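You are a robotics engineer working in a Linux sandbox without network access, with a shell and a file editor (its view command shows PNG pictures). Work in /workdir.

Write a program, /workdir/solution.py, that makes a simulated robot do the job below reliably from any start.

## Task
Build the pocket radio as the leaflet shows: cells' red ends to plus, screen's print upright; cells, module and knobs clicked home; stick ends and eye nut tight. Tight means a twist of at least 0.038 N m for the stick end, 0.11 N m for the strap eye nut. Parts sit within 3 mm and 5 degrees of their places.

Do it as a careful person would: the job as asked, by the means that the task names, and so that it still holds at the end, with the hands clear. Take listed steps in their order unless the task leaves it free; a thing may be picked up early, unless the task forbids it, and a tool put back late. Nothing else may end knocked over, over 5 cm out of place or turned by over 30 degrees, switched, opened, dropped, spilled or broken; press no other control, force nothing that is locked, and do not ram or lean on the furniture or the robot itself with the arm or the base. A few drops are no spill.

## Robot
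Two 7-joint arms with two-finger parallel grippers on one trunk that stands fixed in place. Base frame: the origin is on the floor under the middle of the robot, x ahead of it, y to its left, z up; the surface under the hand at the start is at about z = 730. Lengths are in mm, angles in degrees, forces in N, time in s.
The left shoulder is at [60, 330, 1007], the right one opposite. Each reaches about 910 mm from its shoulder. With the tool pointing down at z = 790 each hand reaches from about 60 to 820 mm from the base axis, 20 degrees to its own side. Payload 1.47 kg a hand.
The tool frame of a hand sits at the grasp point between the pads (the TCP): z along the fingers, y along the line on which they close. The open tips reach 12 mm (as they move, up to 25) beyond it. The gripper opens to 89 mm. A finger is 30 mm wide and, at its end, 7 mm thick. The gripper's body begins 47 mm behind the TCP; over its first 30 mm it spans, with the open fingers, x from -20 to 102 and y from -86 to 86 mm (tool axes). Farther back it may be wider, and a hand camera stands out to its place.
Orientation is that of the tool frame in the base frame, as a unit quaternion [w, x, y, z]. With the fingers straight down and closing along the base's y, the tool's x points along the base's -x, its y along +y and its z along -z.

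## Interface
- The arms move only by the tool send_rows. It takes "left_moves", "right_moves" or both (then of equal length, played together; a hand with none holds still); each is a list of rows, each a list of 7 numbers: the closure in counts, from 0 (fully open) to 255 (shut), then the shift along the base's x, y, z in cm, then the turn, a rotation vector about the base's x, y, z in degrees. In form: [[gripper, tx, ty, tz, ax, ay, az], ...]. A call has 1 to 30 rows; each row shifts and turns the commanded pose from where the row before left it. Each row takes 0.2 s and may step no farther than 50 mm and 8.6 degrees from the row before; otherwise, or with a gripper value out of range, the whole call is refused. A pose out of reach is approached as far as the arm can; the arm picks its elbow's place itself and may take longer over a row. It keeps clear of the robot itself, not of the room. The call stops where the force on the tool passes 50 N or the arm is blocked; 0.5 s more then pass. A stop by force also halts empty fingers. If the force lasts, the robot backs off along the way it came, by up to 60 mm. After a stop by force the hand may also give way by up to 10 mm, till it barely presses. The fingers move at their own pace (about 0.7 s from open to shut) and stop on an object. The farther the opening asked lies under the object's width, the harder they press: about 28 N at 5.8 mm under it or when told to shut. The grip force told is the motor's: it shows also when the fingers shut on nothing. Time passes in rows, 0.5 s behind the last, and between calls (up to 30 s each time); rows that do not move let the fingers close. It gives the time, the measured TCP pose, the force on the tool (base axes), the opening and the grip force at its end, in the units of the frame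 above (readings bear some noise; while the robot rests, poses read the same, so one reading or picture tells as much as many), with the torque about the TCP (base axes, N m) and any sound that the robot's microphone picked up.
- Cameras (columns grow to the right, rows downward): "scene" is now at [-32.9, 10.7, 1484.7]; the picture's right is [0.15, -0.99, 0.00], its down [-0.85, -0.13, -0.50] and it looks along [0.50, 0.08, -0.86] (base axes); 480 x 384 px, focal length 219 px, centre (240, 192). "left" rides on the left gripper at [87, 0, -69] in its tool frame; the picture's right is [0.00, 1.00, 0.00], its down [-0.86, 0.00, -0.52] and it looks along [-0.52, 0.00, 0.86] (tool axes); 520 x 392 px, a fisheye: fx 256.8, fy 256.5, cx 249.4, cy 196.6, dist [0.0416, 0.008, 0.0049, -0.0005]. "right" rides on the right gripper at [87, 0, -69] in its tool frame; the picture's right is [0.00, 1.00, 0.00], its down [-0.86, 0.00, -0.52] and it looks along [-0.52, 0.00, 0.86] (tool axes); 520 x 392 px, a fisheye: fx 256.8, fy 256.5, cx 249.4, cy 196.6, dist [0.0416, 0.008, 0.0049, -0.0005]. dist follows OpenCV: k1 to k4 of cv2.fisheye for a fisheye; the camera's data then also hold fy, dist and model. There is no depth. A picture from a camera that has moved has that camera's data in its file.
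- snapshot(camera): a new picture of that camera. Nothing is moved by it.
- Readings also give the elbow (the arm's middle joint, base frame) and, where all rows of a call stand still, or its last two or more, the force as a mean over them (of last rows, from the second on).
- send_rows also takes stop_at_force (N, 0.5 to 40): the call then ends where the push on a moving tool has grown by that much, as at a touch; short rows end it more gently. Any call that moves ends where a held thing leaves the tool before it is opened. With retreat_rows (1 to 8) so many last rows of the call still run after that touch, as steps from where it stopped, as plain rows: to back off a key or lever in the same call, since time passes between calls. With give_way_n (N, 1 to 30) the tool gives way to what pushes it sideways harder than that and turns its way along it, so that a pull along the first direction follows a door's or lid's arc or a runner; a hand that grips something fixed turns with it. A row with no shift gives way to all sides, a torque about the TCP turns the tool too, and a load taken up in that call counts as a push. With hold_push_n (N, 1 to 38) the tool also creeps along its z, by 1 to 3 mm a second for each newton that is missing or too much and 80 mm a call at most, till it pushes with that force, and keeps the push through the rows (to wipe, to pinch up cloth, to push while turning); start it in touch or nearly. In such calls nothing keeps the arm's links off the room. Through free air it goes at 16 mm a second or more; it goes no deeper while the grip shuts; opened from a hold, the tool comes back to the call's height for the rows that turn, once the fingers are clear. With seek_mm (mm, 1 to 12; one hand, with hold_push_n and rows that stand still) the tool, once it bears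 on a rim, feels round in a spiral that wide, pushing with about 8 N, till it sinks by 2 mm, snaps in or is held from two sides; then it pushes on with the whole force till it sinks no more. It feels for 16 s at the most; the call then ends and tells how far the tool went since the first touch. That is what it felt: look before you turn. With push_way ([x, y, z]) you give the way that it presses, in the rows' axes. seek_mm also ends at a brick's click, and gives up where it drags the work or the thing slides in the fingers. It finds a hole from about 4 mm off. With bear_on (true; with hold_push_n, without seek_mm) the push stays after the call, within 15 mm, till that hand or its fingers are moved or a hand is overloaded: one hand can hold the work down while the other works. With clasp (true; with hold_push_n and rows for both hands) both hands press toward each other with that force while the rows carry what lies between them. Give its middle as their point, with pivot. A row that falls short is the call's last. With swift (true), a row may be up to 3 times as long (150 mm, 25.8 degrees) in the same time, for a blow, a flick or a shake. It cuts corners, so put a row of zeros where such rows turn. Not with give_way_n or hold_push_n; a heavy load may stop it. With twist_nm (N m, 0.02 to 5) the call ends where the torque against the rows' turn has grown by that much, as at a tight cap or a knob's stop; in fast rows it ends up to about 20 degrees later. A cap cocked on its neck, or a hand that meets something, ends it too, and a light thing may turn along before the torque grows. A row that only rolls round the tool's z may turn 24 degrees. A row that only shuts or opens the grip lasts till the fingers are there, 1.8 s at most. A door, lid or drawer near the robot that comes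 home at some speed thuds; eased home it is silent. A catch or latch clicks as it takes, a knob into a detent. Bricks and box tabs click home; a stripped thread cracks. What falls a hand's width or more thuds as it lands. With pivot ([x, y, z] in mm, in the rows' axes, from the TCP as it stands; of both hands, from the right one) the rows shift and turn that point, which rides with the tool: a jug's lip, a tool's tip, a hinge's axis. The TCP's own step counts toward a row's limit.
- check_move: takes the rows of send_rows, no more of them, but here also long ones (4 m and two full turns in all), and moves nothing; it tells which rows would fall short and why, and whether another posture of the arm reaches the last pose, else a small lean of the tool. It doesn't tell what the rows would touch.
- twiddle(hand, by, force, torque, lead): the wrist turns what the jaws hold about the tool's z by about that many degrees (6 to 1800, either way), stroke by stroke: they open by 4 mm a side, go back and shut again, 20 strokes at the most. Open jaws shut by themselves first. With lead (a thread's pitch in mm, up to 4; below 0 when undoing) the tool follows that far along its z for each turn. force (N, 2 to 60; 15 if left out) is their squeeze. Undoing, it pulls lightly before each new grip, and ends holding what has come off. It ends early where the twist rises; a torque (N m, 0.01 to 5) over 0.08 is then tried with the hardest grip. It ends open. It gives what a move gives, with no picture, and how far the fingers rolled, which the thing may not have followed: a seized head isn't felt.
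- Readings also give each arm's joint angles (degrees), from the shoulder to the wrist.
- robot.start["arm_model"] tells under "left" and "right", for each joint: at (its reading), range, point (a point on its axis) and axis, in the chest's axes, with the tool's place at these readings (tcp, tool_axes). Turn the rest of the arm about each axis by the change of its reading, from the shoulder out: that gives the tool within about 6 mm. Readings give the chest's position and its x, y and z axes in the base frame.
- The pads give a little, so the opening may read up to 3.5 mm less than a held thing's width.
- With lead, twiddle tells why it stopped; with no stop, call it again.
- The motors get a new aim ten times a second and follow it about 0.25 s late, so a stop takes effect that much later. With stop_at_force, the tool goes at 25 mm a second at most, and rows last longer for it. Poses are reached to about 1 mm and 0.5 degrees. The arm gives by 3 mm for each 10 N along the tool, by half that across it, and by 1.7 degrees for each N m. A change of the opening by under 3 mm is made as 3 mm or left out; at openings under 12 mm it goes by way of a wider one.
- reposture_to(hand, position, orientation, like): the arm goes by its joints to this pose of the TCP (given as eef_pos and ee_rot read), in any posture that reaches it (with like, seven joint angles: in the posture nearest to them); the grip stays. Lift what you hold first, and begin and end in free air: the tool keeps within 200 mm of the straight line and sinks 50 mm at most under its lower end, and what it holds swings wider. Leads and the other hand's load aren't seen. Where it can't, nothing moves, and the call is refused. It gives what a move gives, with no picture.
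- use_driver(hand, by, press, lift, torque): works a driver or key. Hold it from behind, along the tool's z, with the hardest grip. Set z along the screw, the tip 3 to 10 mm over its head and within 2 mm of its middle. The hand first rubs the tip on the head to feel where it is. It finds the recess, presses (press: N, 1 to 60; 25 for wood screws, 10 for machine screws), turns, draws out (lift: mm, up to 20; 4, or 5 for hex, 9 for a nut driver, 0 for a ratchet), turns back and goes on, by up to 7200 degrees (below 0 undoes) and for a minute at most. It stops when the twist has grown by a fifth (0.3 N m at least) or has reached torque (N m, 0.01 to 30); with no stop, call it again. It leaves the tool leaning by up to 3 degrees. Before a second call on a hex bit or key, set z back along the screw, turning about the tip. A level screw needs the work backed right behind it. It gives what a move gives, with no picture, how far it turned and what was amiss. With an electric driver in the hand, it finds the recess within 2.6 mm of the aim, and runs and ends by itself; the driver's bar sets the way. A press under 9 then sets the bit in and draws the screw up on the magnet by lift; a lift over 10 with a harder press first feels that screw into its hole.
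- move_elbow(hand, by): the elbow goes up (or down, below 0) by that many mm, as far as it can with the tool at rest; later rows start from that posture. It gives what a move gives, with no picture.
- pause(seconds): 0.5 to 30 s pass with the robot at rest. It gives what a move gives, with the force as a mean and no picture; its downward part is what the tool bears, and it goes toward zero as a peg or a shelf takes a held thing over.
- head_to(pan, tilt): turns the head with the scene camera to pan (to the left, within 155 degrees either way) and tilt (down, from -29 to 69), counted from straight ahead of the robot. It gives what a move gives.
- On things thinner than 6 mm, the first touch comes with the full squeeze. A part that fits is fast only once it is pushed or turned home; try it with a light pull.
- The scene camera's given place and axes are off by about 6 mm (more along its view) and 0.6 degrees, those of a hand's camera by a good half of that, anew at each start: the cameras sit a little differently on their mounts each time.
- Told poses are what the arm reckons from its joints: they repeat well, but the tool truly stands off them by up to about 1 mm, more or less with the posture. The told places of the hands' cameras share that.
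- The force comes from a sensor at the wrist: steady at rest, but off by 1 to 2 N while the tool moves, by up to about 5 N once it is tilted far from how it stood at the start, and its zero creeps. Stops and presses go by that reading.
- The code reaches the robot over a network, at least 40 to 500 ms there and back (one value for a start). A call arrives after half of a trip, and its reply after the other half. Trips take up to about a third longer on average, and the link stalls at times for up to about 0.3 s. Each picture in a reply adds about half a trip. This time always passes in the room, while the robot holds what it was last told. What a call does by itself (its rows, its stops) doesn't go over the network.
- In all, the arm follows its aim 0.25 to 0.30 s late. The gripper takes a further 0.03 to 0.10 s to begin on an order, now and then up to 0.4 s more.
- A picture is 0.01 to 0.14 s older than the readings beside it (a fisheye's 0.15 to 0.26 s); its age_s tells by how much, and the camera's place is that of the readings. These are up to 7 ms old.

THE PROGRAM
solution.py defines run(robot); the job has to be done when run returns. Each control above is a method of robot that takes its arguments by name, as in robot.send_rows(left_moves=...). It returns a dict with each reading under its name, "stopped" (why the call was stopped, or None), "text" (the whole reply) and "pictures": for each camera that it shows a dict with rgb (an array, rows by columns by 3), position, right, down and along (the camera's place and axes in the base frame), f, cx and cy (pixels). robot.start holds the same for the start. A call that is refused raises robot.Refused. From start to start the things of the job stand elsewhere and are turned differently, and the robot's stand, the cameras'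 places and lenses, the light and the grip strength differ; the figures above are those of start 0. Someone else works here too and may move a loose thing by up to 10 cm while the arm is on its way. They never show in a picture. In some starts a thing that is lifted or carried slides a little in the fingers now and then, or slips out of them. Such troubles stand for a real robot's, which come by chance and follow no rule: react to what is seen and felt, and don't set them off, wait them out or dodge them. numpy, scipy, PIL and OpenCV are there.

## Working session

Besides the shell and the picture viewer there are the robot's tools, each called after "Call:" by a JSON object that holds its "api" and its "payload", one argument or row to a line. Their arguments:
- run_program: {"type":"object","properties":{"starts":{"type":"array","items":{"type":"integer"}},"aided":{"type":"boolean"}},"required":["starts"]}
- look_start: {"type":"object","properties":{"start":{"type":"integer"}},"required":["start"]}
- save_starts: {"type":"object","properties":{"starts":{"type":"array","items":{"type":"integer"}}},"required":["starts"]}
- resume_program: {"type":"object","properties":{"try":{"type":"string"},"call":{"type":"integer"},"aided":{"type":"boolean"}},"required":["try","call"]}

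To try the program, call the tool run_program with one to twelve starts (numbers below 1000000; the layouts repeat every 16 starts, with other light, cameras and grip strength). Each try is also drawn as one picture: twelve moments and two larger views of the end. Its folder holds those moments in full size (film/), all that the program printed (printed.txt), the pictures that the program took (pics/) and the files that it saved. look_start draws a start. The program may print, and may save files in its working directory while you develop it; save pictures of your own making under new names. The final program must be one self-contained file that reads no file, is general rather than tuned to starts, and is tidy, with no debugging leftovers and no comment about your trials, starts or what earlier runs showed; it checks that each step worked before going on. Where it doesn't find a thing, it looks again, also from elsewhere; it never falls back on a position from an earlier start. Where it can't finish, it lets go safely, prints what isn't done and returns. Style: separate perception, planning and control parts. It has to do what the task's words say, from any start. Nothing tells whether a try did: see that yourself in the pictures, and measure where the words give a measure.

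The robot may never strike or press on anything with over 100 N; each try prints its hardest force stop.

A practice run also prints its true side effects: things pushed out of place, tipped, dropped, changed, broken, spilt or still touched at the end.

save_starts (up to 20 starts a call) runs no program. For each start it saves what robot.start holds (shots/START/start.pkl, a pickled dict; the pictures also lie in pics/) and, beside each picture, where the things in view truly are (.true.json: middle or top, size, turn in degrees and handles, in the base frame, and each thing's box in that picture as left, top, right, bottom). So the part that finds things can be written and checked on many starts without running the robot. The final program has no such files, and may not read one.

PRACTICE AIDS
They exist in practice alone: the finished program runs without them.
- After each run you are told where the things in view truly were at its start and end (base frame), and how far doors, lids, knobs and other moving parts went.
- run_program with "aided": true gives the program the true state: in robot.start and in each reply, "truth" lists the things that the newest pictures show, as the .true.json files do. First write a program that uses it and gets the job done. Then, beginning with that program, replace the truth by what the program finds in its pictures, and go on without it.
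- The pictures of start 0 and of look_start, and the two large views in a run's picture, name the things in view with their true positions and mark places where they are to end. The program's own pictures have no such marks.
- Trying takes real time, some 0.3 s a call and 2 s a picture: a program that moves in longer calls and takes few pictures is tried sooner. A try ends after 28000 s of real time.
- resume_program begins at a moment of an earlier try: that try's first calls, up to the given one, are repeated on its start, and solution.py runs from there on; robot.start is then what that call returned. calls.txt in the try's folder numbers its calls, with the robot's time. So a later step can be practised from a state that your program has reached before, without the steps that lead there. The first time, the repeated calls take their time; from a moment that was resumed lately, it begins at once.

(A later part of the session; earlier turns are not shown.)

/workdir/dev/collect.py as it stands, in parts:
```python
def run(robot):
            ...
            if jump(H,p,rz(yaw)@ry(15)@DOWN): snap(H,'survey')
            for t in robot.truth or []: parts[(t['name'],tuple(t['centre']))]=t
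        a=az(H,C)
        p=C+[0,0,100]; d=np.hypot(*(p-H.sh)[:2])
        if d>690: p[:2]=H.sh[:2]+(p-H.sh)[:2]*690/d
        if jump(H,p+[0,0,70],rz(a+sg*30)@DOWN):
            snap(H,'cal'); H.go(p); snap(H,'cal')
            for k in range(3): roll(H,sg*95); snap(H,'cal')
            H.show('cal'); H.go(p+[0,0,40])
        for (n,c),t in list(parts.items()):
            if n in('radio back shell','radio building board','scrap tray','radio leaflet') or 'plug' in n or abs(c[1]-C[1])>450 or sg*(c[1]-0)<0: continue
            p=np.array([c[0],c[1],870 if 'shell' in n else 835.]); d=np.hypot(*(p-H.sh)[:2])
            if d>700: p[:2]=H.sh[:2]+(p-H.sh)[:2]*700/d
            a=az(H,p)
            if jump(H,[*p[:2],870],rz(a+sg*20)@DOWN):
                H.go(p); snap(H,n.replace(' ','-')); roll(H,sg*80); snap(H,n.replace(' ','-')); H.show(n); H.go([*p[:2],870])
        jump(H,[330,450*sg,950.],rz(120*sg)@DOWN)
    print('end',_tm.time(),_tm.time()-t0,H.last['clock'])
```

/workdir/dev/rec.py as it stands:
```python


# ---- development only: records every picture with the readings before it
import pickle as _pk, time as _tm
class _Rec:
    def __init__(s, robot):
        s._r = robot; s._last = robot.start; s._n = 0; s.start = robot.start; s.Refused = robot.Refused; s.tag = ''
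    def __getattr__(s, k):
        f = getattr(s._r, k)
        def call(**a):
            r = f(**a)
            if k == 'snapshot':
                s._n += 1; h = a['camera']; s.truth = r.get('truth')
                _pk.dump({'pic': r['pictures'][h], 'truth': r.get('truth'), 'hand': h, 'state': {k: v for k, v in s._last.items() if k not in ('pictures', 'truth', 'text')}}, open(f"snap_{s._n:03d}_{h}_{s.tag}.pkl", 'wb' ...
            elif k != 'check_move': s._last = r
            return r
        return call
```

Call:
{"api": "run_program", "payload": {
  "starts": [3,6,8,11,15],
  "aided": true
}}

```text
start 3: the program ran to its end; ended at 138 s after 105 calls; force stops 0; side effects: none; picture: runs/010_start3/film.png
truly, at the start (base frame, mm): screen board middle [394.0, -219.0, 754.0], turned 112.0 degrees; throttle gimbal middle [485.0, -369.0, 761.0], turned -31.0 degrees; pitch gimbal middle [548.0, -219.0, 765.0], turned 139.0 degrees; radio face shell middle [513.0, 190.0, 760.0], turned -90.0 degrees; lithium cell middle [259.0, 353.0, 739.0], turned -156.0 degrees; lithium cell middle [413.0, 320.0, 739.0], turned -23.0 degrees; link module middle [559.0, -313.0, 754.0], turned -71.0 degrees; stick end middle [403.0, 215.0, 747.0], turned 7.0 degrees; trim knob middle [402.0, -111.0, 747.0], turned -169.0 degrees; stick end middle [326.0, -214.0, 747.0], turned -61.0 degrees; trim knob middle [315.0, 123.0, 747.0], turned -49.0 degrees; strap eye nut middle [484.0, 322.0, 738.0], turned 70.0 degrees; radio back shell middle [493.0, -25.0, 768.0], turned -90.0 degrees; radio building board middle [458.0, -25.0, 739.0], turned -90.0 degrees; scrap tray middle [688.0, 290.0, 742.0], turned -90.0 degrees; radio leaflet middle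 [775.0, -102.0, 863.0], turned -88.0 degrees
truly, at the end (base frame, mm): screen board middle [394.0, -219.0, 754.0], turned 112.0 degrees; throttle gimbal middle [485.0, -369.0, 761.0], turned -31.0 degrees; pitch gimbal middle [548.0, -219.0, 765.0], turned 139.0 degrees; radio face shell middle [513.0, 190.0, 760.0], turned -90.0 degrees; lithium cell middle [259.0, 353.0, 739.0], turned -156.0 degrees; lithium cell middle [413.0, 320.0, 739.0], turned -23.0 degrees; link module middle [559.0, -313.0, 754.0], turned -71.0 degrees; stick end middle [403.0, 215.0, 747.0], turned 7.0 degrees; stick end middle [326.0, -214.0, 747.0], turned -61.0 degrees; trim knob middle [315.0, 123.0, 747.0], turned -49.0 degrees; strap eye nut middle [484.0, 322.0, 738.0], turned 70.0 degrees; power plug middle [540.0, 516.0, 736.0], turned -90.0 degrees; video plug middle [582.0, 550.0, 736.0], turned -90.0 degrees; video plug middle [666.0, 550.0, 736.0], turned -90.0 degrees; power plug middle [708.0, 516.0, 736.0], turned -90.0 degrees; scrap tray middle [688.0, 290.0, 742.0], turned -90.0 degrees
begin 1798226595.0631452
19 l cal [493.1, -24.1, 844.2] e [0.1, 0.9, 0.2] F [0.4, 0.3, 0.1] T [-0.03, 0.06, -0.01] w 88.9 0.1 
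30 l radio face shell [513.2, 190.1, 870.0] e [0.2, 0.1, 0.0] F [-0.2, 0.2, -0.2] T [-0.02, -0.04, 0.0] w 88.9 0.0 
37 l lithium cell [259.4, 353.5, 835.6] e [0.4, 0.5, 0.6] F [0.0, 0.5, -0.1] T [-0.07, -0.01, -0.01] w 88.9 0.0 
44 l lithium cell [413.0, 320.3, 835.7] e [0.0, 0.3, 0.7] F [0.0, 0.2, 0.2] T [-0.03, 0.01, 0.0] w 88.9 0.0 
52 l stick end [403.1, 214.9, 835.2] e [0.1, -0.1, 0.2] F [-0.3, 0.2, 0.0] T [-0.02, -0.05, 0.0] w 88.9 0.0 
59 l trim knob [314.8, 123.3, 835.3] e [-0.2, 0.3, 0.3] F [0.0, 0.2, 0.4] T [-0.02, -0.01, -0.01] w 88.9 0.0 
67 l strap eye nut [484.1, 321.7, 834.7] e [0.1, -0.3, -0.3] F [-0.3, 0.1, 0.3] T [0.0, -0.06, -0.01] w 88.9 0.1 
87 r cal [493.5, -24.3, 844.4] e [0.5, 0.7, 0.4] F [-0.3, 0.0, 0.2] T [0.01, -0.05, 0.0] w 88.9 0.1 
99 r screen board [393.7, -219.0, 834.9] e [-0.3, 0.0, -0.1] F [-0.6, -0.3, -0.4] T [0.04, -0.08, -0.01] w 88.9 0.1 
106 r throttle gimbal [484.9, -369.2, 834.5] e [-0.1, -0.2, -0.5] F [0.0, -0.1, -0.1] T [0.02, 0.01, -0.01] w 88.9 0.1 
113 r pitch gimbal [548.3, -219.0, 834.9] e [0.3, 0.0, -0.1] F [-0.1, -0.3, -0.2] T [0.05, -0.01, 0.01] w 88.9 0.1 
120 r link module [558.8, -313.0, 834.7] e [-0.2, 0.0, -0.3] F [-0.3, -0.2, 0.0] T [0.05, -0.03, 0.0] w 88.9 0.0 
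127 r trim knob [401.8, -110.3, 834.8] e [-0.2, 0.7, -0.2] F [-0.2, -0.1, -0.1] T [0.02, -0.02, 0.0] w 88.9 0.1 
134 r stick end [326.1, -214.1, 834.3] e [0.1, -0.1, -0.7] F [-0.4, 0.1, 0.1] T [-0.01, -0.05, 0.0] w 88.9 0.1 
end 1798226756.6507325 161.58758783340454 137.6

start 6: the program ran to its end; ended at 134 s after 105 calls; force stops 0; side effects: none; picture: runs/010_start6/film.png
truly, at the start (base frame, mm): screen board middle [360.0, -271.0, 754.0], turned -87.0 degrees; throttle gimbal middle [581.0, -318.0, 765.0], turned 38.0 degrees; pitch gimbal middle [597.0, -112.0, 765.0], turned -81.0 degrees; radio face shell middle [534.0, 241.0, 760.0], turned 69.0 degrees; lithium cell middle [351.0, 322.0, 739.0], turned -28.0 degrees; lithium cell middle [354.0, 57.0, 750.0], turned -77.0 degrees; link module middle [279.0, -122.0, 747.0], turned 103.0 degrees; stick end middle [448.0, -155.0, 747.0], turned -103.0 degrees; trim knob middle [335.0, 122.0, 747.0], turned 33.0 degrees; stick end middle [466.0, 81.0, 747.0], turned -69.0 degrees; trim knob middle [458.0, -188.0, 747.0], turned 169.0 degrees; strap eye nut middle [443.0, 112.0, 749.0], turned -118.0 degrees; radio back shell middle [493.0, -25.0, 768.0], turned -90.0 degrees; radio building board middle [458.0, -25.0, 739.0], turned -90.0 degrees; radio leaflet middle [770.0, -56.0, 863.0], turned -87.0 degrees; scrap tray middle [688.0, 290.0, 742.0], turned -90.0 degrees
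truly, at the end (base frame, mm): screen board middle [360.0, -271.0, 754.0], turned -87.0 degrees; throttle gimbal middle [581.0, -318.0, 765.0], turned 38.0 degrees; pitch gimbal middle [597.0, -112.0, 765.0], turned -81.0 degrees; radio face shell middle [534.0, 241.0, 760.0], turned 69.0 degrees; lithium cell middle [351.0, 322.0, 739.0], turned -28.0 degrees; lithium cell middle [354.0, 57.0, 750.0], turned -77.0 degrees; link module middle [279.0, -122.0, 747.0], turned 103.0 degrees; trim knob middle [335.0, 122.0, 747.0], turned 33.0 degrees; stick end middle [466.0, 81.0, 747.0], turned -69.0 degrees; strap eye nut middle [443.0, 112.0, 749.0], turned -118.0 degrees; power plug middle [540.0, 516.0, 736.0], turned -90.0 degrees; scrap tray middle [688.0, 290.0, 742.0], turned -90.0 degrees
begin 1798226622.310147
18 l cal [493.0, -24.8, 843.5] e [0.0, 0.2, -0.5] F [-0.1, -0.1, 0.1] T [0.01, -0.02, 0.0] w 88.8 0.0 
29 l radio face shell [533.6, 241.6, 869.2] e [-0.4, 0.6, -0.8] F [0.1, 0.2, 0.2] T [-0.02, 0.01, 0.0] w 88.8 0.0 
36 l lithium cell [350.5, 322.1, 834.8] e [-0.5, 0.1, -0.2] F [-0.2, -0.1, 0.1] T [0.01, -0.03, 0.0] w 88.8 0.1 
43 l lithium cell [353.7, 57.1, 834.7] e [-0.3, 0.1, -0.3] F [0.0, 0.0, 0.0] T [0.0, 0.0, 0.0] w 88.8 0.2 
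50 l trim knob [335.0, 122.5, 835.0] e [0.0, 0.5, 0.0] F [0.0, 0.0, 0.1] T [-0.01, 0.0, 0.0] w 88.8 0.1 
57 l stick end [466.0, 81.6, 834.5] e [0.0, 0.6, -0.5] F [0.0, 0.0, -0.2] T [0.0, 0.01, 0.0] w 88.8 0.0 
64 l strap eye nut [442.9, 111.9, 834.5] e [-0.1, -0.1, -0.5] F [-0.1, -0.1, 0.2] T [0.01, -0.01, 0.0] w 88.8 0.0 
82 r cal [492.9, -24.3, 843.5] e [-0.1, 0.7, -0.5] F [0.5, -0.4, -0.3] T [0.08, 0.07, 0.0] w 88.8 0.1 
93 r screen board [360.1, -271.3, 834.8] e [0.1, -0.3, -0.2] F [0.6, 0.2, -0.1] T [-0.02, 0.1, -0.01] w 88.8 0.0 
100 r throttle gimbal [580.7, -317.8, 834.8] e [-0.3, 0.2, -0.2] F [0.6, -0.2, -0.3] T [0.05, 0.07, 0.01] w 88.8 0.0 
109 r pitch gimbal [596.4, -112.2, 834.3] e [-0.6, -0.2, -0.7] F [0.3, 0.0, -0.3] T [0.01, 0.04, 0.0] w 88.8 0.1 
115 r link module [279.0, -122.0, 835.2] e [0.0, 0.0, 0.2] F [0.3, -0.1, 0.1] T [0.03, 0.04, 0.01] w 88.8 0.1 
122 r stick end [447.7, -155.0, 834.7] e [-0.3, 0.0, -0.3] F [0.4, -0.3, 0.0] T [0.05, 0.06, -0.01] w 88.8 0.1 
130 r trim knob [457.9, -188.3, 834.9] e [-0.1, -0.3, -0.1] F [0.6, -0.2, -0.3] T [0.03, 0.07, -0.01] w 88.8 0.0 
end 1798226787.0432496 164.7331027984619 133.6

start 8: the program ran to its end; ended at 148 s after 105 calls; force stops 0; side effects: none; picture: runs/010_start8/film.png
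truly, at the start (base frame, mm): screen board middle [482.0, -230.0, 754.0], turned -70.0 degrees; throttle gimbal middle [679.0, -311.0, 761.0], turned 89.0 degrees; pitch gimbal middle [673.0, -163.0, 765.0], turned -19.0 degrees; radio face shell middle [613.0, 265.0, 760.0], turned 31.0 degrees; lithium cell middle [428.0, 259.0, 750.0], turned -106.0 degrees; lithium cell middle [474.0, 4.0, 750.0], turned -137.0 degrees; link module middle [576.0, -263.0, 754.0], turned 58.0 degrees; stick end middle [414.0, 86.0, 747.0], turned -58.0 degrees; trim knob middle [499.0, -76.0, 747.0], turned -117.0 degrees; stick end middle [451.0, 142.0, 747.0], turned -78.0 degrees; trim knob middle [464.0, 59.0, 747.0], turned -145.0 degrees; strap eye nut middle [545.0, -174.0, 749.0], turned -135.0 degrees; radio building board middle [558.0, 25.0, 739.0], turned -90.0 degrees; radio back shell middle [593.0, 25.0, 768.0], turned -90.0 degrees
truly, at the end (base frame, mm): screen board middle [482.0, -230.0, 754.0], turned -70.0 degrees; throttle gimbal middle [679.0, -311.0, 761.0], turned 89.0 degrees; pitch gimbal middle [673.0, -163.0, 765.0], turned -19.0 degrees; radio face shell middle [613.0, 265.0, 760.0], turned 31.0 degrees; lithium cell middle [428.0, 259.0, 750.0], turned -106.0 degrees; lithium cell middle [474.0, 4.0, 750.0], turned -137.0 degrees; link module middle [576.0, -263.0, 754.0], turned 58.0 degrees; stick end middle [414.0, 86.0, 747.0], turned -58.0 degrees; trim knob middle [499.0, -76.0, 747.0], turned -117.0 degrees; stick end middle [451.0, 142.0, 747.0], turned -78.0 degrees; trim knob middle [464.0, 59.0, 747.0], turned -145.0 degrees; strap eye nut middle [545.0, -174.0, 749.0], turned -135.0 degrees
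begin 1798226595.787366
20 l cal [593.3, 24.6, 844.3] e [0.3, -0.4, 0.3] F [0.0, -0.3, 0.3] T [0.04, -0.01, 0.01] w 88.8 0.0 
33 l radio face shell [613.2, 265.2, 870.2] e [0.2, 0.2, 0.2] F [-0.1, 0.0, 0.2] T [0.01, -0.03, 0.01] w 88.8 0.0 
40 l lithium cell [427.7, 259.3, 835.0] e [-0.3, 0.3, 0.0] F [-0.2, -0.1, -0.1] T [0.01, -0.02, 0.0] w 88.8 0.1 
48 l lithium cell [474.1, 3.8, 835.5] e [0.1, -0.2, 0.5] F [-0.1, -0.2, 0.0] T [0.02, -0.01, 0.01] w 88.8 0.0 
57 l stick end [413.6, 86.0, 835.2] e [-0.4, 0.0, 0.2] F [0.0, 0.2, -0.1] T [-0.04, -0.01, 0.0] w 88.8 0.0 
65 l stick end [451.2, 141.5, 835.0] e [0.2, -0.5, 0.0] F [-0.1, 0.1, 0.0] T [-0.01, -0.03, 0.0] w 88.8 0.1 
72 l trim knob [463.8, 58.6, 834.9] e [-0.2, -0.4, -0.1] F [-0.2, 0.2, -0.3] T [-0.04, -0.02, 0.02] w 88.8 0.0 
94 r cal [593.1, 25.5, 843.9] e [0.1, 0.5, -0.1] F [0.1, -0.6, 0.1] T [0.1, 0.04, 0.0] w 88.8 0.1 
105 r screen board [482.6, -230.2, 835.2] e [0.6, -0.2, 0.2] F [-0.1, -0.4, 0.0] T [0.06, -0.01, 0.0] w 88.8 0.1 
113 r throttle gimbal [679.1, -311.1, 835.7] e [0.1, -0.1, 0.7] F [0.0, -0.1, 0.0] T [0.03, 0.02, 0.0] w 88.8 0.0 
121 r pitch gimbal [673.0, -162.4, 834.7] e [0.0, 0.6, -0.3] F [0.0, -0.4, 0.0] T [0.07, 0.01, -0.01] w 88.8 0.1 
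128 r link module [576.2, -262.7, 835.7] e [0.2, 0.3, 0.7] F [0.0, -0.5, -0.1] T [0.07, 0.0, 0.0] w 88.8 0.2 
136 r trim knob [498.9, -75.6, 835.3] e [-0.1, 0.4, 0.3] F [0.0, -0.5, -0.1] T [0.06, 0.01, 0.0] w 88.8 0.1 
144 r strap eye nut [545.1, -174.1, 835.1] e [0.1, -0.1, 0.1] F [-0.2, -0.5, 0.1] T [0.09, -0.02, 0.0] w 88.8 0.0 
end 1798226770.824641 175.03727531433105 147.8

start 11: the program ran to its end; ended at 109 s after 105 calls; force stops 0; side effects: none; picture: runs/010_start11/film.png
truly, at the start (base frame, mm): screen board middle [329.0, -252.0, 754.0], turned -104.0 degrees; throttle gimbal middle [399.0, -295.0, 765.0], turned 56.0 degrees; pitch gimbal middle [580.0, 105.0, 765.0], turned -104.0 degrees; radio face shell middle [514.0, 296.0, 760.0], turned -164.0 degrees; lithium cell middle [380.0, 283.0, 750.0], turned -94.0 degrees; lithium cell middle [299.0, 161.0, 748.0], turned -5.0 degrees; link module middle [435.0, -145.0, 754.0], turned -173.0 degrees; stick end middle [461.0, 102.0, 747.0], turned 175.0 degrees; trim knob middle [514.0, 143.0, 747.0], turned -118.0 degrees; stick end middle [404.0, 142.0, 747.0], turned 167.0 degrees; trim knob middle [578.0, -333.0, 747.0], turned -108.0 degrees; strap eye nut middle [283.0, 274.0, 737.0], turned -163.0 degrees; radio back shell middle [493.0, -25.0, 768.0], turned -90.0 degrees; scrap tray middle [688.0, 290.0, 742.0], turned -90.0 degrees; radio building board middle [458.0, -25.0, 739.0], turned -90.0 degrees; power plug middle [540.0, 516.0, 736.0], turned -90.0 degrees
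truly, at the end (base frame, mm): screen board middle [329.0, -252.0, 754.0], turned -104.0 degrees; throttle gimbal middle [399.0, -295.0, 765.0], turned 56.0 degrees; pitch gimbal middle [580.0, 105.0, 765.0], turned -104.0 degrees; radio face shell middle [514.0, 296.0, 760.0], turned -164.0 degrees; lithium cell middle [380.0, 283.0, 750.0], turned -94.0 degrees; lithium cell middle [299.0, 161.0, 748.0], turned -5.0 degrees; link module middle [435.0, -145.0, 754.0], turned -173.0 degrees; stick end middle [461.0, 102.0, 747.0], turned 175.0 degrees; trim knob middle [514.0, 143.0, 747.0], turned -118.0 degrees; stick end middle [404.0, 142.0, 747.0], turned 167.0 degrees; trim knob middle [578.0, -333.0, 747.0], turned -108.0 degrees; strap eye nut middle [283.0, 274.0, 737.0], turned -163.0 degrees; power plug middle [624.0, 516.0, 736.0], turned -90.0 degrees; video plug middle [666.0, 550.0, 736.0], turned -90.0 degrees; power plug middle [708.0, 516.0, 736.0], turned -90.0 degrees; scrap tray middle [688.0, 290.0, 742.0], turned -90.0 degrees
begin 1798226596.0250635
16 l cal [492.8, -24.8, 843.8] e [-0.2, 0.2, -0.2] F [-0.2, -0.1, -0.2] T [0.02, -0.02, -0.01] w 88.7 0.0 
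27 l pitch gimbal [579.7, 104.5, 835.4] e [-0.3, -0.5, 0.4] F [0.0, 0.3, 0.3] T [-0.04, 0.0, 0.01] w 88.7 0.0 
33 l radio face shell [513.7, 296.0, 869.8] e [-0.3, 0.0, -0.2] F [0.1, 0.0, -0.1] T [-0.01, 0.02, 0.0] w 88.7 0.0 
38 l lithium cell [379.7, 283.2, 835.0] e [-0.3, 0.2, 0.0] F [0.3, 0.2, 0.2] T [-0.04, 0.05, 0.0] w 88.7 0.0 
44 l lithium cell [299.0, 161.1, 835.2] e [0.0, 0.1, 0.2] F [0.1, 0.1, 0.1] T [-0.03, 0.02, 0.0] w 88.7 0.1 
49 l stick end [460.3, 102.2, 834.7] e [-0.7, 0.2, -0.3] F [0.1, 0.2, 0.1] T [-0.03, 0.03, 0.0] w 88.7 0.0 
55 l trim knob [513.3, 143.3, 834.6] e [-0.7, 0.3, -0.4] F [0.1, 0.1, 0.0] T [-0.01, 0.01, 0.0] w 88.7 0.1 
61 l stick end [403.4, 142.2, 834.9] e [-0.6, 0.2, -0.1] F [0.0, -0.1, -0.1] T [0.01, 0.0, 0.0] w 88.7 0.1 
66 l strap eye nut [283.1, 274.1, 835.2] e [0.1, 0.1, 0.2] F [-0.2, 0.0, 0.1] T [0.0, -0.04, -0.01] w 88.7 0.1 
80 r cal [493.4, -25.0, 843.7] e [0.4, 0.0, -0.3] F [-0.3, -0.1, 1.0] T [0.01, -0.03, 0.02] w 88.7 0.1 
90 r screen board [329.0, -252.2, 834.9] e [0.0, -0.2, -0.1] F [0.1, 0.0, 1.0] T [-0.01, 0.01, 0.01] w 88.7 0.1 
95 r throttle gimbal [398.6, -294.9, 834.6] e [-0.4, 0.1, -0.4] F [0.1, -0.1, 0.9] T [0.01, 0.01, 0.01] w 88.7 0.1 
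101 r link module [435.5, -145.3, 835.0] e [0.5, -0.3, 0.0] F [0.1, 0.2, 0.5] T [-0.02, 0.01, 0.01] w 88.7 0.0 
106 r trim knob [577.9, -333.1, 834.7] e [-0.1, -0.1, -0.3] F [0.1, 0.1, 0.4] T [0.0, 0.02, 0.01] w 88.7 0.0 
end 1798226741.981265 145.9562017917633 109.2

start 15: the program ran to its end; ended at 164 s after 105 calls; force stops 0; side effects: none; picture: runs/010_start15/film.png
truly, at the start (base frame, mm): screen board middle [657.0, -462.0, 751.0], turned 96.0 degrees; throttle gimbal middle [422.0, -379.0, 765.0], turned -169.0 degrees; pitch gimbal middle [648.0, -160.0, 765.0], turned 83.0 degrees; radio face shell middle [592.0, 153.0, 760.0], turned 97.0 degrees; lithium cell middle [386.0, 101.0, 750.0], turned -109.0 degrees; lithium cell middle [367.0, -96.0, 750.0], turned -154.0 degrees; link module middle [615.0, -356.0, 754.0], turned -149.0 degrees; stick end middle [489.0, 102.0, 747.0], turned 103.0 degrees; trim knob middle [448.0, 135.0, 747.0], turned 97.0 degrees; stick end middle [546.0, 24.0, 747.0], turned -158.0 degrees; trim knob middle [476.0, -334.0, 747.0], turned -127.0 degrees; strap eye nut middle [432.0, -81.0, 749.0], turned -165.0 degrees; radio back shell middle [543.0, -125.0, 768.0], turned -90.0 degrees; radio building board middle [508.0, -125.0, 739.0], turned -90.0 degrees; scrap tray middle [738.0, 190.0, 742.0], turned -90.0 degrees; radio leaflet middle [811.0, -166.0, 863.0], turned -91.0 degrees
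truly, at the end (base frame, mm): screen board middle [657.0, -462.0, 751.0], turned 96.0 degrees; throttle gimbal middle [422.0, -379.0, 765.0], turned -169.0 degrees; pitch gimbal middle [648.0, -160.0, 765.0], turned 83.0 degrees; radio face shell middle [592.0, 153.0, 760.0], turned 97.0 degrees; lithium cell middle [386.0, 101.0, 750.0], turned -109.0 degrees; lithium cell middle [367.0, -96.0, 750.0], turned -154.0 degrees; link module middle [615.0, -356.0, 754.0], turned -149.0 degrees; stick end middle [489.0, 102.0, 747.0], turned 103.0 degrees; trim knob middle [448.0, 135.0, 747.0], turned 97.0 degrees; stick end middle [546.0, 24.0, 747.0], turned -158.0 degrees; trim knob middle [476.0, -334.0, 747.0], turned -127.0 degrees; strap eye nut middle [432.0, -81.0, 749.0], turned -165.0 degrees; power plug middle [590.0, 416.0, 736.0], turned -90.0 degrees; radio building board middle [508.0, -125.0, 739.0], turned -90.0 degrees; radio back shell middle [543.0, -125.0, 768.0], turned -90.0 degrees
begin 1798226595.4962268
20 l cal [542.1, -125.5, 843.9] e [-0.9, -0.5, -0.1] F [0.0, -0.5, 0.1] T [0.06, 0.02, 0.0] w 88.7 0.2 
34 l radio face shell [592.2, 153.7, 870.2] e [0.2, 0.7, 0.2] F [0.1, 0.2, 0.1] T [-0.02, 0.01, 0.01] w 88.7 0.0 
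42 l lithium cell [385.8, 101.1, 835.3] e [-0.2, 0.1, 0.3] F [0.3, 0.1, 0.1] T [-0.03, 0.06, 0.0] w 88.7 0.0 
51 l stick end [489.4, 101.7, 834.9] e [0.4, -0.3, -0.1] F [0.3, -0.1, 0.3] T [0.0, 0.04, 0.0] w 88.7 0.1 
60 l trim knob [447.9, 134.8, 834.7] e [-0.1, -0.2, -0.3] F [0.2, -0.4, 0.0] T [0.05, 0.04, 0.0] w 88.7 0.1 
69 l stick end [546.5, 24.4, 834.8] e [0.5, 0.4, -0.2] F [0.1, -0.3, -0.2] T [0.03, 0.03, 0.0] w 88.7 0.1 
92 r cal [543.7, -125.4, 844.2] e [0.7, -0.4, 0.2] F [0.0, -0.4, -0.2] T [0.06, -0.02, 0.0] w 88.7 0.1 
105 r screen board [656.9, -462.5, 835.5] e [-0.1, -0.5, 0.5] F [0.0, -0.4, 0.5] T [0.04, -0.01, -0.01] w 88.7 0.1 
114 r throttle gimbal [422.2, -379.8, 835.6] e [0.2, -0.8, 0.6] F [0.1, 0.3, 0.1] T [-0.04, 0.01, 0.0] w 88.7 0.3 
124 r pitch gimbal [647.6, -160.6, 834.1] e [-0.4, -0.6, -0.9] F [0.0, 0.2, 0.0] T [-0.04, 0.0, -0.01] w 88.7 0.1 
133 r lithium cell [366.3, -96.5, 835.0] e [-0.7, -0.5, 0.0] F [-0.2, 0.1, 0.0] T [-0.02, -0.03, 0.0] w 88.7 0.0 
142 r link module [614.4, -356.5, 835.0] e [-0.6, -0.5, 0.0] F [-0.3, -0.1, 0.3] T [0.01, -0.05, 0.0] w 88.7 0.0 
150 r trim knob [476.1, -334.3, 835.3] e [0.1, -0.3, 0.3] F [0.2, 0.2, 0.4] T [-0.02, 0.02, 0.0] w 88.7 0.1 
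159 r strap eye nut [432.4, -80.9, 835.5] e [0.4, 0.1, 0.5] F [-0.1, 0.0, -0.1] T [0.0, -0.02, 0.01] w 88.7 0.1 
end 1798226777.7548118 182.25858521461487 164.0
```

```bash
cd /workdir; grep -h -E "^(begin|end)" runs/01*/printed.txt
```

```text
begin 1798226596.0250635
end 1798226741.981265 145.9562017917633 109.2
begin 1798226595.4962268
end 1798226777.7548118 182.25858521461487 164.0
begin 1798226595.0631452
end 1798226756.6507325 161.58758783340454 137.6
begin 1798226622.310147
end 1798226787.0432496 164.7331027984619 133.6
begin 1798226595.787366
end 1798226770.824641 175.03727531433105 147.8
```

```bash
cd /workdir; sed -i "s/H.show('cal'); //; s/ H.show(n);//" dev/collect.py; cat dev/ctl.py dev/rec.py dev/collect.py > solution.py
```

```text
(no output)
```

Call:
{"api": "run_program", "payload": {
  "starts": [16,17,18,20,21,23,25,26,28,29,30],
  "aided": true
}}

```text
start 16: the program ran to its end; ended at 113 s after 105 calls; force stops 0; side effects: none; picture: runs/011_start16/film.png
truly, at the start (base frame, mm): screen board middle [458.0, -280.0, 754.0], turned 98.0 degrees; throttle gimbal middle [339.0, -176.0, 765.0], turned 37.0 degrees; pitch gimbal middle [514.0, -119.0, 765.0], turned -16.0 degrees; radio face shell middle [438.0, 327.0, 760.0], turned 75.0 degrees; lithium cell middle [285.0, 190.0, 750.0], turned -115.0 degrees; lithium cell middle [270.0, 264.0, 750.0], turned 158.0 degrees; link module middle [437.0, -137.0, 754.0], turned -14.0 degrees; stick end middle [319.0, 385.0, 736.0], turned -107.0 degrees; trim knob middle [271.0, 117.0, 747.0], turned 38.0 degrees; stick end middle [273.0, 16.0, 747.0], turned 111.0 degrees; trim knob middle [275.0, -168.0, 747.0], turned 173.0 degrees; strap eye nut middle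 [327.0, 114.0, 749.0], turned -104.0 degrees; radio back shell middle [443.0, 25.0, 768.0], turned -90.0 degrees; radio building board middle [408.0, 25.0, 739.0], turned -90.0 degrees; scrap tray middle [638.0, 340.0, 742.0], turned -90.0 degrees; radio leaflet middle [730.0, -17.0, 863.0], turned -96.0 degrees
truly, at the end (base frame, mm): screen board middle [458.0, -280.0, 754.0], turned 98.0 degrees; throttle gimbal middle [339.0, -176.0, 765.0], turned 37.0 degrees; pitch gimbal middle [514.0, -119.0, 765.0], turned -16.0 degrees; radio face shell middle [438.0, 327.0, 760.0], turned 75.0 degrees; lithium cell middle [285.0, 190.0, 750.0], turned -115.0 degrees; lithium cell middle [270.0, 264.0, 750.0], turned 158.0 degrees; link module middle [437.0, -137.0, 754.0], turned -14.0 degrees; stick end middle [319.0, 385.0, 736.0], turned -107.0 degrees; trim knob middle [271.0, 117.0, 747.0], turned 38.0 degrees; stick end middle [273.0, 16.0, 747.0], turned 111.0 degrees; trim knob middle [275.0, -168.0, 747.0], turned 173.0 degrees; strap eye nut middle [327.0, 114.0, 749.0], turned -104.0 degrees; power plug middle [490.0, 566.0, 736.0], turned -90.0 degrees; video plug middle [532.0, 600.0, 736.0], turned -90.0 degrees; power plug middle [574.0, 566.0, 736.0], turned -90.0 degrees; scrap tray middle [638.0, 340.0, 742.0], turned -90.0 degrees
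begin 1798226888.0215058
   jump [31.0, 1.0, -2.0, 109.0, 7.0, 83.0, -152.0] 0.0 got [16.7, 0.7, 13.1, 109.3, 7.1, 83.1, -151.9] e [-0.5  0.7 -0.5] [-0.1 -0.2  0.1] None
end 1798227070.936249 182.9147436618805 112.9

start 17: the program ran to its end; ended at 142 s after 105 calls; force stops 0; side effects: none; picture: runs/011_start17/film.png
truly, at the start (base frame, mm): screen board middle [443.0, -262.0, 757.0], turned 42.0 degrees; throttle gimbal middle [556.0, -328.0, 754.0], turned 87.0 degrees; pitch gimbal middle [536.0, -106.0, 765.0], turned -17.0 degrees; radio face shell middle [504.0, 352.0, 759.0], turned -149.0 degrees; lithium cell middle [270.0, 387.0, 739.0], turned 56.0 degrees; lithium cell middle [390.0, 38.0, 750.0], turned 76.0 degrees; link module middle [450.0, 184.0, 754.0], turned 155.0 degrees; stick end middle [283.0, 183.0, 736.0], turned 57.0 degrees; trim knob middle [323.0, -65.0, 747.0], turned -51.0 degrees; stick end middle [329.0, -155.0, 747.0], turned -18.0 degrees; trim knob middle [393.0, 136.0, 747.0], turned -95.0 degrees; strap eye nut middle [394.0, 101.0, 749.0], turned 157.0 degrees; scrap tray middle [688.0, 340.0, 742.0], turned -90.0 degrees; radio leaflet middle [764.0, -60.0, 863.0], turned -89.0 degrees; radio back shell middle [493.0, 25.0, 768.0], turned -90.0 degrees; radio building board middle [458.0, 25.0, 739.0], turned -90.0 degrees
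truly, at the end (base frame, mm): screen board middle [443.0, -262.0, 757.0], turned 42.0 degrees; throttle gimbal middle [556.0, -328.0, 754.0], turned 87.0 degrees; pitch gimbal middle [536.0, -106.0, 765.0], turned -17.0 degrees; radio face shell middle [504.0, 352.0, 759.0], turned -149.0 degrees; lithium cell middle [270.0, 387.0, 739.0], turned 56.0 degrees; lithium cell middle [390.0, 38.0, 750.0], turned 76.0 degrees; link module middle [450.0, 184.0, 754.0], turned 155.0 degrees; stick end middle [283.0, 183.0, 736.0], turned 57.0 degrees; trim knob middle [323.0, -65.0, 747.0], turned -51.0 degrees; stick end middle [329.0, -155.0, 747.0], turned -18.0 degrees; trim knob middle [393.0, 136.0, 747.0], turned -95.0 degrees; strap eye nut middle [394.0, 101.0, 749.0], turned 157.0 degrees; scrap tray middle [688.0, 340.0, 742.0], turned -90.0 degrees
begin 1798226883.4066873
end 1798227086.1841638 202.77747678756714 142.1

start 18: the program ran to its end; ended at 115 s after 105 calls; force stops 0; side effects: none; picture: runs/011_start18/film.png
truly, at the start (base frame, mm): screen board middle [359.0, -299.0, 754.0], turned -118.0 degrees; throttle gimbal middle [540.0, -373.0, 754.0], turned -2.0 degrees; pitch gimbal middle [526.0, -192.0, 765.0], turned -56.0 degrees; radio face shell middle [451.0, 272.0, 760.0], turned -117.0 degrees; lithium cell middle [267.0, 86.0, 750.0], turned 149.0 degrees; lithium cell middle [293.0, 216.0, 750.0], turned 78.0 degrees; link module middle [288.0, -181.0, 754.0], turned 29.0 degrees; stick end middle [398.0, 85.0, 747.0], turned 99.0 degrees; trim knob middle [367.0, 110.0, 747.0], turned -165.0 degrees; stick end middle [408.0, -133.0, 747.0], turned 31.0 degrees; trim knob middle [329.0, 57.0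, 747.0], turned 65.0 degrees; strap eye nut middle [440.0, -264.0, 749.0], turned -145.0 degrees; radio back shell middle [443.0, -25.0, 768.0], turned -90.0 degrees; radio building board middle [408.0, -25.0, 739.0], turned -90.0 degrees; scrap tray middle [638.0, 290.0, 742.0], turned -90.0 degrees; radio leaflet middle [709.0, -117.0, 863.0], turned -83.0 degrees
truly, at the end (base frame, mm): screen board middle [359.0, -299.0, 754.0], turned -118.0 degrees; throttle gimbal middle [540.0, -373.0, 754.0], turned -2.0 degrees; pitch gimbal middle [526.0, -192.0, 765.0], turned -56.0 degrees; radio face shell middle [451.0, 272.0, 760.0], turned -117.0 degrees; lithium cell middle [267.0, 86.0, 750.0], turned 149.0 degrees; lithium cell middle [293.0, 216.0, 750.0], turned 78.0 degrees; link module middle [288.0, -181.0, 754.0], turned 29.0 degrees; stick end middle [398.0, 85.0, 747.0], turned 99.0 degrees; trim knob middle [367.0, 110.0, 747.0], turned -165.0 degrees; stick end middle [408.0, -133.0, 747.0], turned 31.0 degrees; trim knob middle [329.0, 57.0, 747.0], turned 65.0 degrees; strap eye nut middle [440.0, -264.0, 749.0], turned -145.0 degrees; scrap tray middle [638.0, 290.0, 742.0], turned -90.0 degrees
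begin 1798226887.892936
end 1798227075.316337 187.4234013557434 115.0

start 20: the program ran to its end; ended at 141 s after 105 calls; force stops 0; side effects: none; picture: runs/011_start20/film.png
truly, at the start (base frame, mm): screen board middle [622.0, -287.0, 754.0], turned 96.0 degrees; throttle gimbal middle [535.0, -313.0, 761.0], turned -72.0 degrees; pitch gimbal middle [586.0, -130.0, 765.0], turned 89.0 degrees; radio face shell middle [525.0, 251.0, 760.0], turned -35.0 degrees; lithium cell middle [368.0, 197.0, 750.0], turned -174.0 degrees; lithium cell middle [393.0, 39.0, 750.0], turned -143.0 degrees; link module middle [433.0, -22.0, 754.0], turned -118.0 degrees; stick end middle [350.0, 346.0, 736.0], turned -45.0 degrees; trim knob middle [525.0, -83.0, 747.0], turned 162.0 degrees; stick end middle [368.0, 88.0, 747.0], turned 100.0 degrees; trim knob middle [450.0, -187.0, 747.0], turned -57.0 degrees; strap eye nut middle [373.0, 140.0, 749.0], turned -5.0 degrees; radio building board middle [508.0, 25.0, 739.0], turned -90.0 degrees; radio back shell middle [543.0, 25.0, 768.0], turned -90.0 degrees
truly, at the end (base frame, mm): screen board middle [622.0, -287.0, 754.0], turned 96.0 degrees; throttle gimbal middle [535.0, -313.0, 761.0], turned -72.0 degrees; pitch gimbal middle [586.0, -130.0, 765.0], turned 89.0 degrees; radio face shell middle [525.0, 251.0, 760.0], turned -35.0 degrees; lithium cell middle [368.0, 197.0, 750.0], turned -174.0 degrees; lithium cell middle [393.0, 39.0, 750.0], turned -143.0 degrees; link module middle [433.0, -22.0, 754.0], turned -118.0 degrees; stick end middle [350.0, 346.0, 736.0], turned -45.0 degrees; trim knob middle [525.0, -83.0, 747.0], turned 162.0 degrees; stick end middle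 [368.0, 88.0, 747.0], turned 100.0 degrees; strap eye nut middle [373.0, 140.0, 749.0], turned -5.0 degrees
begin 1798226844.5954516
end 1798227049.750113 205.15466165542603 140.9

start 21: the program ran to its end; ended at 130 s after 111 calls; force stops 0; side effects: none; picture: runs/011_start21/film.png
truly, at the start (base frame, mm): screen board middle [398.0, -258.0, 754.0], turned 160.0 degrees; throttle gimbal middle [551.0, -293.0, 765.0], turned 105.0 degrees; pitch gimbal middle [579.0, 145.0, 765.0], turned 17.0 degrees; radio face shell middle [527.0, 305.0, 760.0], turned 72.0 degrees; lithium cell middle [321.0, 217.0, 750.0], turned 32.0 degrees; lithium cell middle [321.0, 151.0, 750.0], turned 16.0 degrees; link module middle [442.0, 161.0, 754.0], turned 161.0 degrees; stick end middle [400.0, 233.0, 747.0], turned 43.0 degrees; trim knob middle [477.0, -289.0, 747.0], turned 139.0 degrees; stick end middle [332.0, 0.0, 747.0], turned -58.0 degrees; trim knob middle [332.0, -187.0, 747.0], turned -6.0 degrees; strap eye nut middle [299.0, 303.0, 737.0], turned -167.0 degrees; radio back shell middle [493.0, 25.0, 768.0], turned -90.0 degrees; radio building board middle [458.0, 25.0, 739.0], turned -90.0 degrees; radio leaflet middle [765.0, -20.0, 863.0], turned -92.0 degrees; scrap tray middle [688.0, 340.0, 742.0], turned -90.0 degrees
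truly, at the end (base frame, mm): screen board middle [398.0, -258.0, 754.0], turned 160.0 degrees; throttle gimbal middle [551.0, -293.0, 765.0], turned 105.0 degrees; pitch gimbal middle [579.0, 145.0, 765.0], turned 17.0 degrees; radio face shell middle [527.0, 305.0, 760.0], turned 72.0 degrees; lithium cell middle [321.0, 217.0, 750.0], turned 32.0 degrees; lithium cell middle [321.0, 151.0, 750.0], turned 16.0 degrees; link module middle [442.0, 161.0, 754.0], turned 161.0 degrees; stick end middle [400.0, 233.0, 747.0], turned 43.0 degrees; trim knob middle [477.0, -289.0, 747.0], turned 139.0 degrees; trim knob middle [332.0, -187.0, 747.0], turned -6.0 degrees; strap eye nut middle [299.0, 303.0, 737.0], turned -167.0 degrees; power plug middle [624.0, 566.0, 736.0], turned -90.0 degrees; video plug middle [666.0, 600.0, 736.0], turned -90.0 degrees; scrap tray middle [688.0, 340.0, 742.0], turned -90.0 degrees; power plug middle [708.0, 566.0, 736.0], turned -90.0 degrees
begin 1798226849.6566951
   jump [51.0, -0.0, -0.0, 134.0, 0.0, 46.0, -160.0] 0.0 got [33.0, 0.0, 17.6, 134.1, 0.2, 46.0, -160.3] e [-0.2  0.7  0.6] [-0.1  0.2  0.2] None
end 1798227057.5170596 207.86036467552185 129.4

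start 23: the program ran to its end; ended at 120 s after 105 calls; force stops 0; side effects: none; picture: runs/011_start23/film.png
truly, at the start (base frame, mm): screen board middle [472.0, -250.0, 757.0], turned 75.0 degrees; throttle gimbal middle [600.0, -365.0, 760.0], turned -89.0 degrees; pitch gimbal middle [618.0, -147.0, 765.0], turned 5.0 degrees; radio face shell middle [558.0, 277.0, 760.0], turned 5.0 degrees; lithium cell middle [395.0, 282.0, 750.0], turned 64.0 degrees; lithium cell middle [399.0, 197.0, 750.0], turned -24.0 degrees; link module middle [359.0, 116.0, 754.0], turned -121.0 degrees; stick end middle [501.0, 126.0, 747.0], turned 86.0 degrees; trim knob middle [365.0, -11.0, 747.0], turned -70.0 degrees; stick end middle [476.0, 131.0, 747.0], turned 16.0 degrees; trim knob middle [362.0, -136.0, 747.0], turned 150.0 degrees; strap eye nut middle [359.0, -195.0, 749.0], turned -149.0 degrees; radio building board middle [508.0, -25.0, 739.0], turned -90.0 degrees; radio back shell middle [543.0, -25.0, 768.0], turned -90.0 degrees; radio leaflet middle [801.0, -105.0, 863.0], turned -91.0 degrees
truly, at the end (base frame, mm): screen board middle [472.0, -250.0, 757.0], turned 75.0 degrees; throttle gimbal middle [600.0, -365.0, 760.0], turned -89.0 degrees; pitch gimbal middle [618.0, -147.0, 765.0], turned 5.0 degrees; radio face shell middle [558.0, 277.0, 760.0], turned 5.0 degrees; lithium cell middle [395.0, 282.0, 750.0], turned 64.0 degrees; lithium cell middle [399.0, 197.0, 750.0], turned -24.0 degrees; link module middle [359.0, 116.0, 754.0], turned -121.0 degrees; stick end middle [501.0, 126.0, 747.0], turned 86.0 degrees; trim knob middle [365.0, -11.0, 747.0], turned -70.0 degrees; stick end middle [476.0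, 131.0, 747.0], turned 16.0 degrees; trim knob middle [362.0, -136.0, 747.0], turned 150.0 degrees; strap eye nut middle [359.0, -195.0, 749.0], turned -149.0 degrees; power plug middle [590.0, 516.0, 736.0], turned -90.0 degrees; video plug middle [632.0, 550.0, 736.0], turned -90.0 degrees; power plug middle [674.0, 516.0, 736.0], turned -90.0 degrees
begin 1798226848.1296158
   jump [11.0, -1.0, 0.0, 136.0, -0.0, 46.0, -160.0] 0.0 got [26.6, -1.4, -15.7, 135.7, -0.5, 45.8, -159.7] e [ 0.3 -0.5 -0.1] [0.  0.2 0.1] None
end 1798227041.8033454 193.6737298965454 119.7

start 25: the program ran to its end; ended at 152 s after 105 calls; force stops 0; side effects: none; picture: runs/011_start25/film.png
truly, at the start (base frame, mm): screen board middle [563.0, -309.0, 758.0], turned 51.0 degrees; throttle gimbal middle [707.0, -317.0, 765.0], turned 81.0 degrees; pitch gimbal middle [706.0, -247.0, 765.0], turned 26.0 degrees; radio face shell middle [646.0, 299.0, 760.0], turned 110.0 degrees; lithium cell middle [645.0, 77.0, 750.0], turned -179.0 degrees; lithium cell middle [485.0, 288.0, 750.0], turned 46.0 degrees; link module middle [468.0, -211.0, 754.0], turned 116.0 degrees; stick end middle [655.0, -139.0, 747.0], turned 87.0 degrees; trim knob middle [479.0, 140.0, 747.0], turned 65.0 degrees; stick end middle [477.0, 72.0, 747.0], turned -4.0 degrees; trim knob middle [512.0, -215.0, 747.0], turned -23.0 degrees; strap eye nut middle [544.0, -155.0, 749.0], turned -164.0 degrees; radio building board middle [608.0, -25.0, 739.0], turned -90.0 degrees; radio back shell middle [643.0, -25.0, 768.0], turned -90.0 degrees
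truly, at the end (base frame, mm): screen board middle [563.0, -309.0, 758.0], turned 51.0 degrees; throttle gimbal middle [707.0, -317.0, 765.0], turned 81.0 degrees; pitch gimbal middle [706.0, -247.0, 765.0], turned 26.0 degrees; radio face shell middle [646.0, 299.0, 760.0], turned 110.0 degrees; lithium cell middle [645.0, 77.0, 750.0], turned -179.0 degrees; lithium cell middle [485.0, 288.0, 750.0], turned 46.0 degrees; link module middle [468.0, -211.0, 754.0], turned 116.0 degrees; trim knob middle [479.0, 140.0, 747.0], turned 65.0 degrees; stick end middle [477.0, 72.0, 747.0], turned -4.0 degrees; strap eye nut middle [544.0, -155.0, 749.0], turned -164.0 degrees; power plug middle [690.0, 516.0, 736.0], turned -90.0 degrees
begin 1798226886.8863204
end 1798227091.9074078 205.02108788490295 152.2

start 26: the program ran to its end; ended at 159 s after 105 calls; force stops 0; side effects: none; picture: runs/011_start26/film.png
truly, at the start (base frame, mm): screen board middle [481.0, -39.0, 754.0], turned 3.0 degrees; throttle gimbal middle [599.0, -266.0, 760.0], turned 89.0 degrees; pitch gimbal middle [586.0, -123.0, 765.0], turned -105.0 degrees; radio face shell middle [539.0, 261.0, 760.0], turned -80.0 degrees; lithium cell middle [359.0, 144.0, 750.0], turned -20.0 degrees; lithium cell middle [367.0, 309.0, 750.0], turned -4.0 degrees; link module middle [503.0, -231.0, 754.0], turned 3.0 degrees; stick end middle [393.0, 370.0, 747.0], turned 1.0 degrees; trim knob middle [385.0, 236.0, 747.0], turned -28.0 degrees; stick end middle [381.0, 204.0, 747.0], turned -13.0 degrees; trim knob middle [477.0, -163.0, 747.0], turned -110.0 degrees; strap eye nut middle [403.0, -82.0, 749.0], turned -176.0 degrees; radio building board middle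 [508.0, 75.0, 739.0], turned -90.0 degrees; radio back shell middle [543.0, 75.0, 768.0], turned -90.0 degrees; scrap tray middle [738.0, 390.0, 742.0], turned -90.0 degrees; radio leaflet middle [827.0, 100.0, 863.0], turned -88.0 degrees
truly, at the end (base frame, mm): screen board middle [481.0, -39.0, 754.0], turned 3.0 degrees; throttle gimbal middle [599.0, -266.0, 760.0], turned 89.0 degrees; pitch gimbal middle [586.0, -123.0, 765.0], turned -105.0 degrees; radio face shell middle [539.0, 261.0, 760.0], turned -80.0 degrees; lithium cell middle [359.0, 144.0, 750.0], turned -20.0 degrees; lithium cell middle [367.0, 309.0, 750.0], turned -4.0 degrees; link module middle [503.0, -231.0, 754.0], turned 3.0 degrees; stick end middle [393.0, 370.0, 747.0], turned 1.0 degrees; trim knob middle [385.0, 236.0, 747.0], turned -28.0 degrees; stick end middle [381.0, 204.0, 747.0], turned -13.0 degrees
begin 1798226922.41348
end 1798227130.4734504 208.0599708557129 158.8

start 28: the program ran to its end; ended at 148 s after 105 calls; force stops 0; side effects: none; picture: runs/011_start28/film.png
truly, at the start (base frame, mm): screen board middle [374.0, -15.0, 754.0], turned -89.0 degrees; throttle gimbal middle [534.0, -290.0, 765.0], turned 120.0 degrees; pitch gimbal middle [613.0, -103.0, 765.0], turned -75.0 degrees; radio face shell middle [530.0, 258.0, 760.0], turned -32.0 degrees; lithium cell middle [343.0, 285.0, 739.0], turned -90.0 degrees; lithium cell middle [502.0, 137.0, 750.0], turned 0.0 degrees; link module middle [417.0, -66.0, 754.0], turned 98.0 degrees; stick end middle [392.0, -134.0, 747.0], turned 65.0 degrees; trim knob middle [371.0, 154.0, 747.0], turned -65.0 degrees; stick end middle [413.0, -218.0, 747.0], turned -146.0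 degrees; trim knob middle [648.0, -277.0, 747.0], turned 25.0 degrees; strap eye nut middle [471.0, -77.0, 749.0], turned 128.0 degrees; radio building board middle [508.0, 25.0, 739.0], turned -90.0 degrees; radio back shell middle [543.0, 25.0, 768.0], turned -90.0 degrees
truly, at the end (base frame, mm): screen board middle [374.0, -15.0, 754.0], turned -89.0 degrees; throttle gimbal middle [534.0, -290.0, 765.0], turned 120.0 degrees; pitch gimbal middle [613.0, -103.0, 765.0], turned -75.0 degrees; radio face shell middle [530.0, 258.0, 760.0], turned -32.0 degrees; lithium cell middle [343.0, 285.0, 739.0], turned -90.0 degrees; lithium cell middle [502.0, 137.0, 750.0], turned 0.0 degrees; link module middle [417.0, -66.0, 754.0], turned 98.0 degrees; trim knob middle [371.0, 154.0, 747.0], turned -65.0 degrees; stick end middle [413.0, -218.0, 747.0], turned -146.0 degrees; strap eye nut middle [471.0, -77.0, 749.0], turned 128.0 degrees
begin 1798226925.8058221
end 1798227128.0457113 202.23988938331604 147.8

start 29: the program ran to its end; ended at 142 s after 105 calls; force stops 0; side effects: none; picture: runs/011_start29/film.png
truly, at the start (base frame, mm): screen board middle [435.0, -221.0, 743.0], turned -89.0 degrees; throttle gimbal middle [540.0, -196.0, 765.0], turned 74.0 degrees; pitch gimbal middle [690.0, -221.0, 765.0], turned 85.0 degrees; radio face shell middle [691.0, 235.0, 760.0], turned 93.0 degrees; lithium cell middle [552.0, -27.0, 750.0], turned -85.0 degrees; lithium cell middle [479.0, 127.0, 750.0], turned -18.0 degrees; link module middle [488.0, -85.0, 754.0], turned -4.0 degrees; stick end middle [596.0, 217.0, 747.0], turned 19.0 degrees; trim knob middle [594.0, 75.0, 747.0], turned -82.0 degrees; stick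 end middle [469.0, 214.0, 747.0], turned 27.0 degrees; trim knob middle [562.0, -126.0, 747.0], turned -81.0 degrees; strap eye nut middle [542.0, -277.0, 749.0], turned -174.0 degrees; radio building board middle [608.0, -25.0, 739.0], turned -90.0 degrees; radio back shell middle [643.0, -25.0, 768.0], turned -90.0 degrees
truly, at the end (base frame, mm): screen board middle [435.0, -221.0, 743.0], turned -89.0 degrees; throttle gimbal middle [540.0, -196.0, 765.0], turned 74.0 degrees; pitch gimbal middle [690.0, -221.0, 765.0], turned 85.0 degrees; radio face shell middle [691.0, 235.0, 760.0], turned 93.0 degrees; lithium cell middle [552.0, -27.0, 750.0], turned -85.0 degrees; lithium cell middle [479.0, 127.0, 750.0], turned -18.0 degrees; link module middle [488.0, -85.0, 754.0], turned -4.0 degrees; stick end middle [596.0, 217.0, 747.0], turned 19.0 degrees; trim knob middle [594.0, 75.0, 747.0], turned -82.0 degrees; stick end middle [469.0, 214.0, 747.0], turned 27.0 degrees; strap eye nut middle [542.0, -277.0, 749.0], turned -174.0 degrees; power plug middle [690.0, 516.0, 736.0], turned -90.0 degrees
begin 1798226846.0333533
end 1798227055.9328403 209.89948725700378 142.1

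start 30: the program ran to its end; ended at 129 s after 105 calls; force stops 0; side effects: none; picture: runs/011_start30/film.png
truly, at the start (base frame, mm): screen board middle [627.0, -325.0, 754.0], turned 151.0 degrees; throttle gimbal middle [758.0, -370.0, 760.0], turned -160.0 degrees; pitch gimbal middle [686.0, -219.0, 765.0], turned -24.0 degrees; radio face shell middle [680.0, 283.0, 760.0], turned -78.0 degrees; lithium cell middle [491.0, 321.0, 739.0], turned 163.0 degrees; lithium cell middle [549.0, 271.0, 750.0], turned 171.0 degrees; link module middle [550.0, -237.0, 754.0], turned 80.0 degrees; stick end middle [548.0, 112.0, 747.0], turned 107.0 degrees; trim knob middle [468.0, -141.0, 747.0], turned -96.0 degrees; stick end middle [420.0, 207.0, 736.0], turned 42.0 degrees; trim knob middle [502.0, 14.0, 747.0], turned 141.0 degrees; strap eye nut middle [668.0, 111.0, 749.0], turned 77.0 degrees; radio building board middle [608.0, -25.0, 739.0], turned -90.0 degrees; radio back shell middle [643.0, -25.0, 768.0], turned -90.0 degrees
truly, at the end (base frame, mm): screen board middle [627.0, -325.0, 754.0], turned 151.0 degrees; throttle gimbal middle [758.0, -370.0, 760.0], turned -160.0 degrees; pitch gimbal middle [686.0, -219.0, 765.0], turned -24.0 degrees; radio face shell middle [680.0, 283.0, 760.0], turned -78.0 degrees; lithium cell middle [491.0, 321.0, 739.0], turned 163.0 degrees; lithium cell middle [549.0, 271.0, 750.0], turned 171.0 degrees; link module middle [550.0, -237.0, 754.0], turned 80.0 degrees; stick end middle [548.0, 112.0, 747.0], turned 107.0 degrees; stick end middle [420.0, 207.0, 736.0], turned 42.0 degrees; trim knob middle [502.0, 14.0, 747.0], turned 141.0 degrees; strap eye nut middle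 [668.0, 111.0, 749.0], turned 77.0 degrees
begin 1798226926.010495
end 1798227111.594467 185.58397221565247 128.7
```

```bash
cd /workdir; du -sh runs; df -h . | tail -1
```

```text
768M	runs
/dev/vda        252G  2.2G   79G   3% /
```

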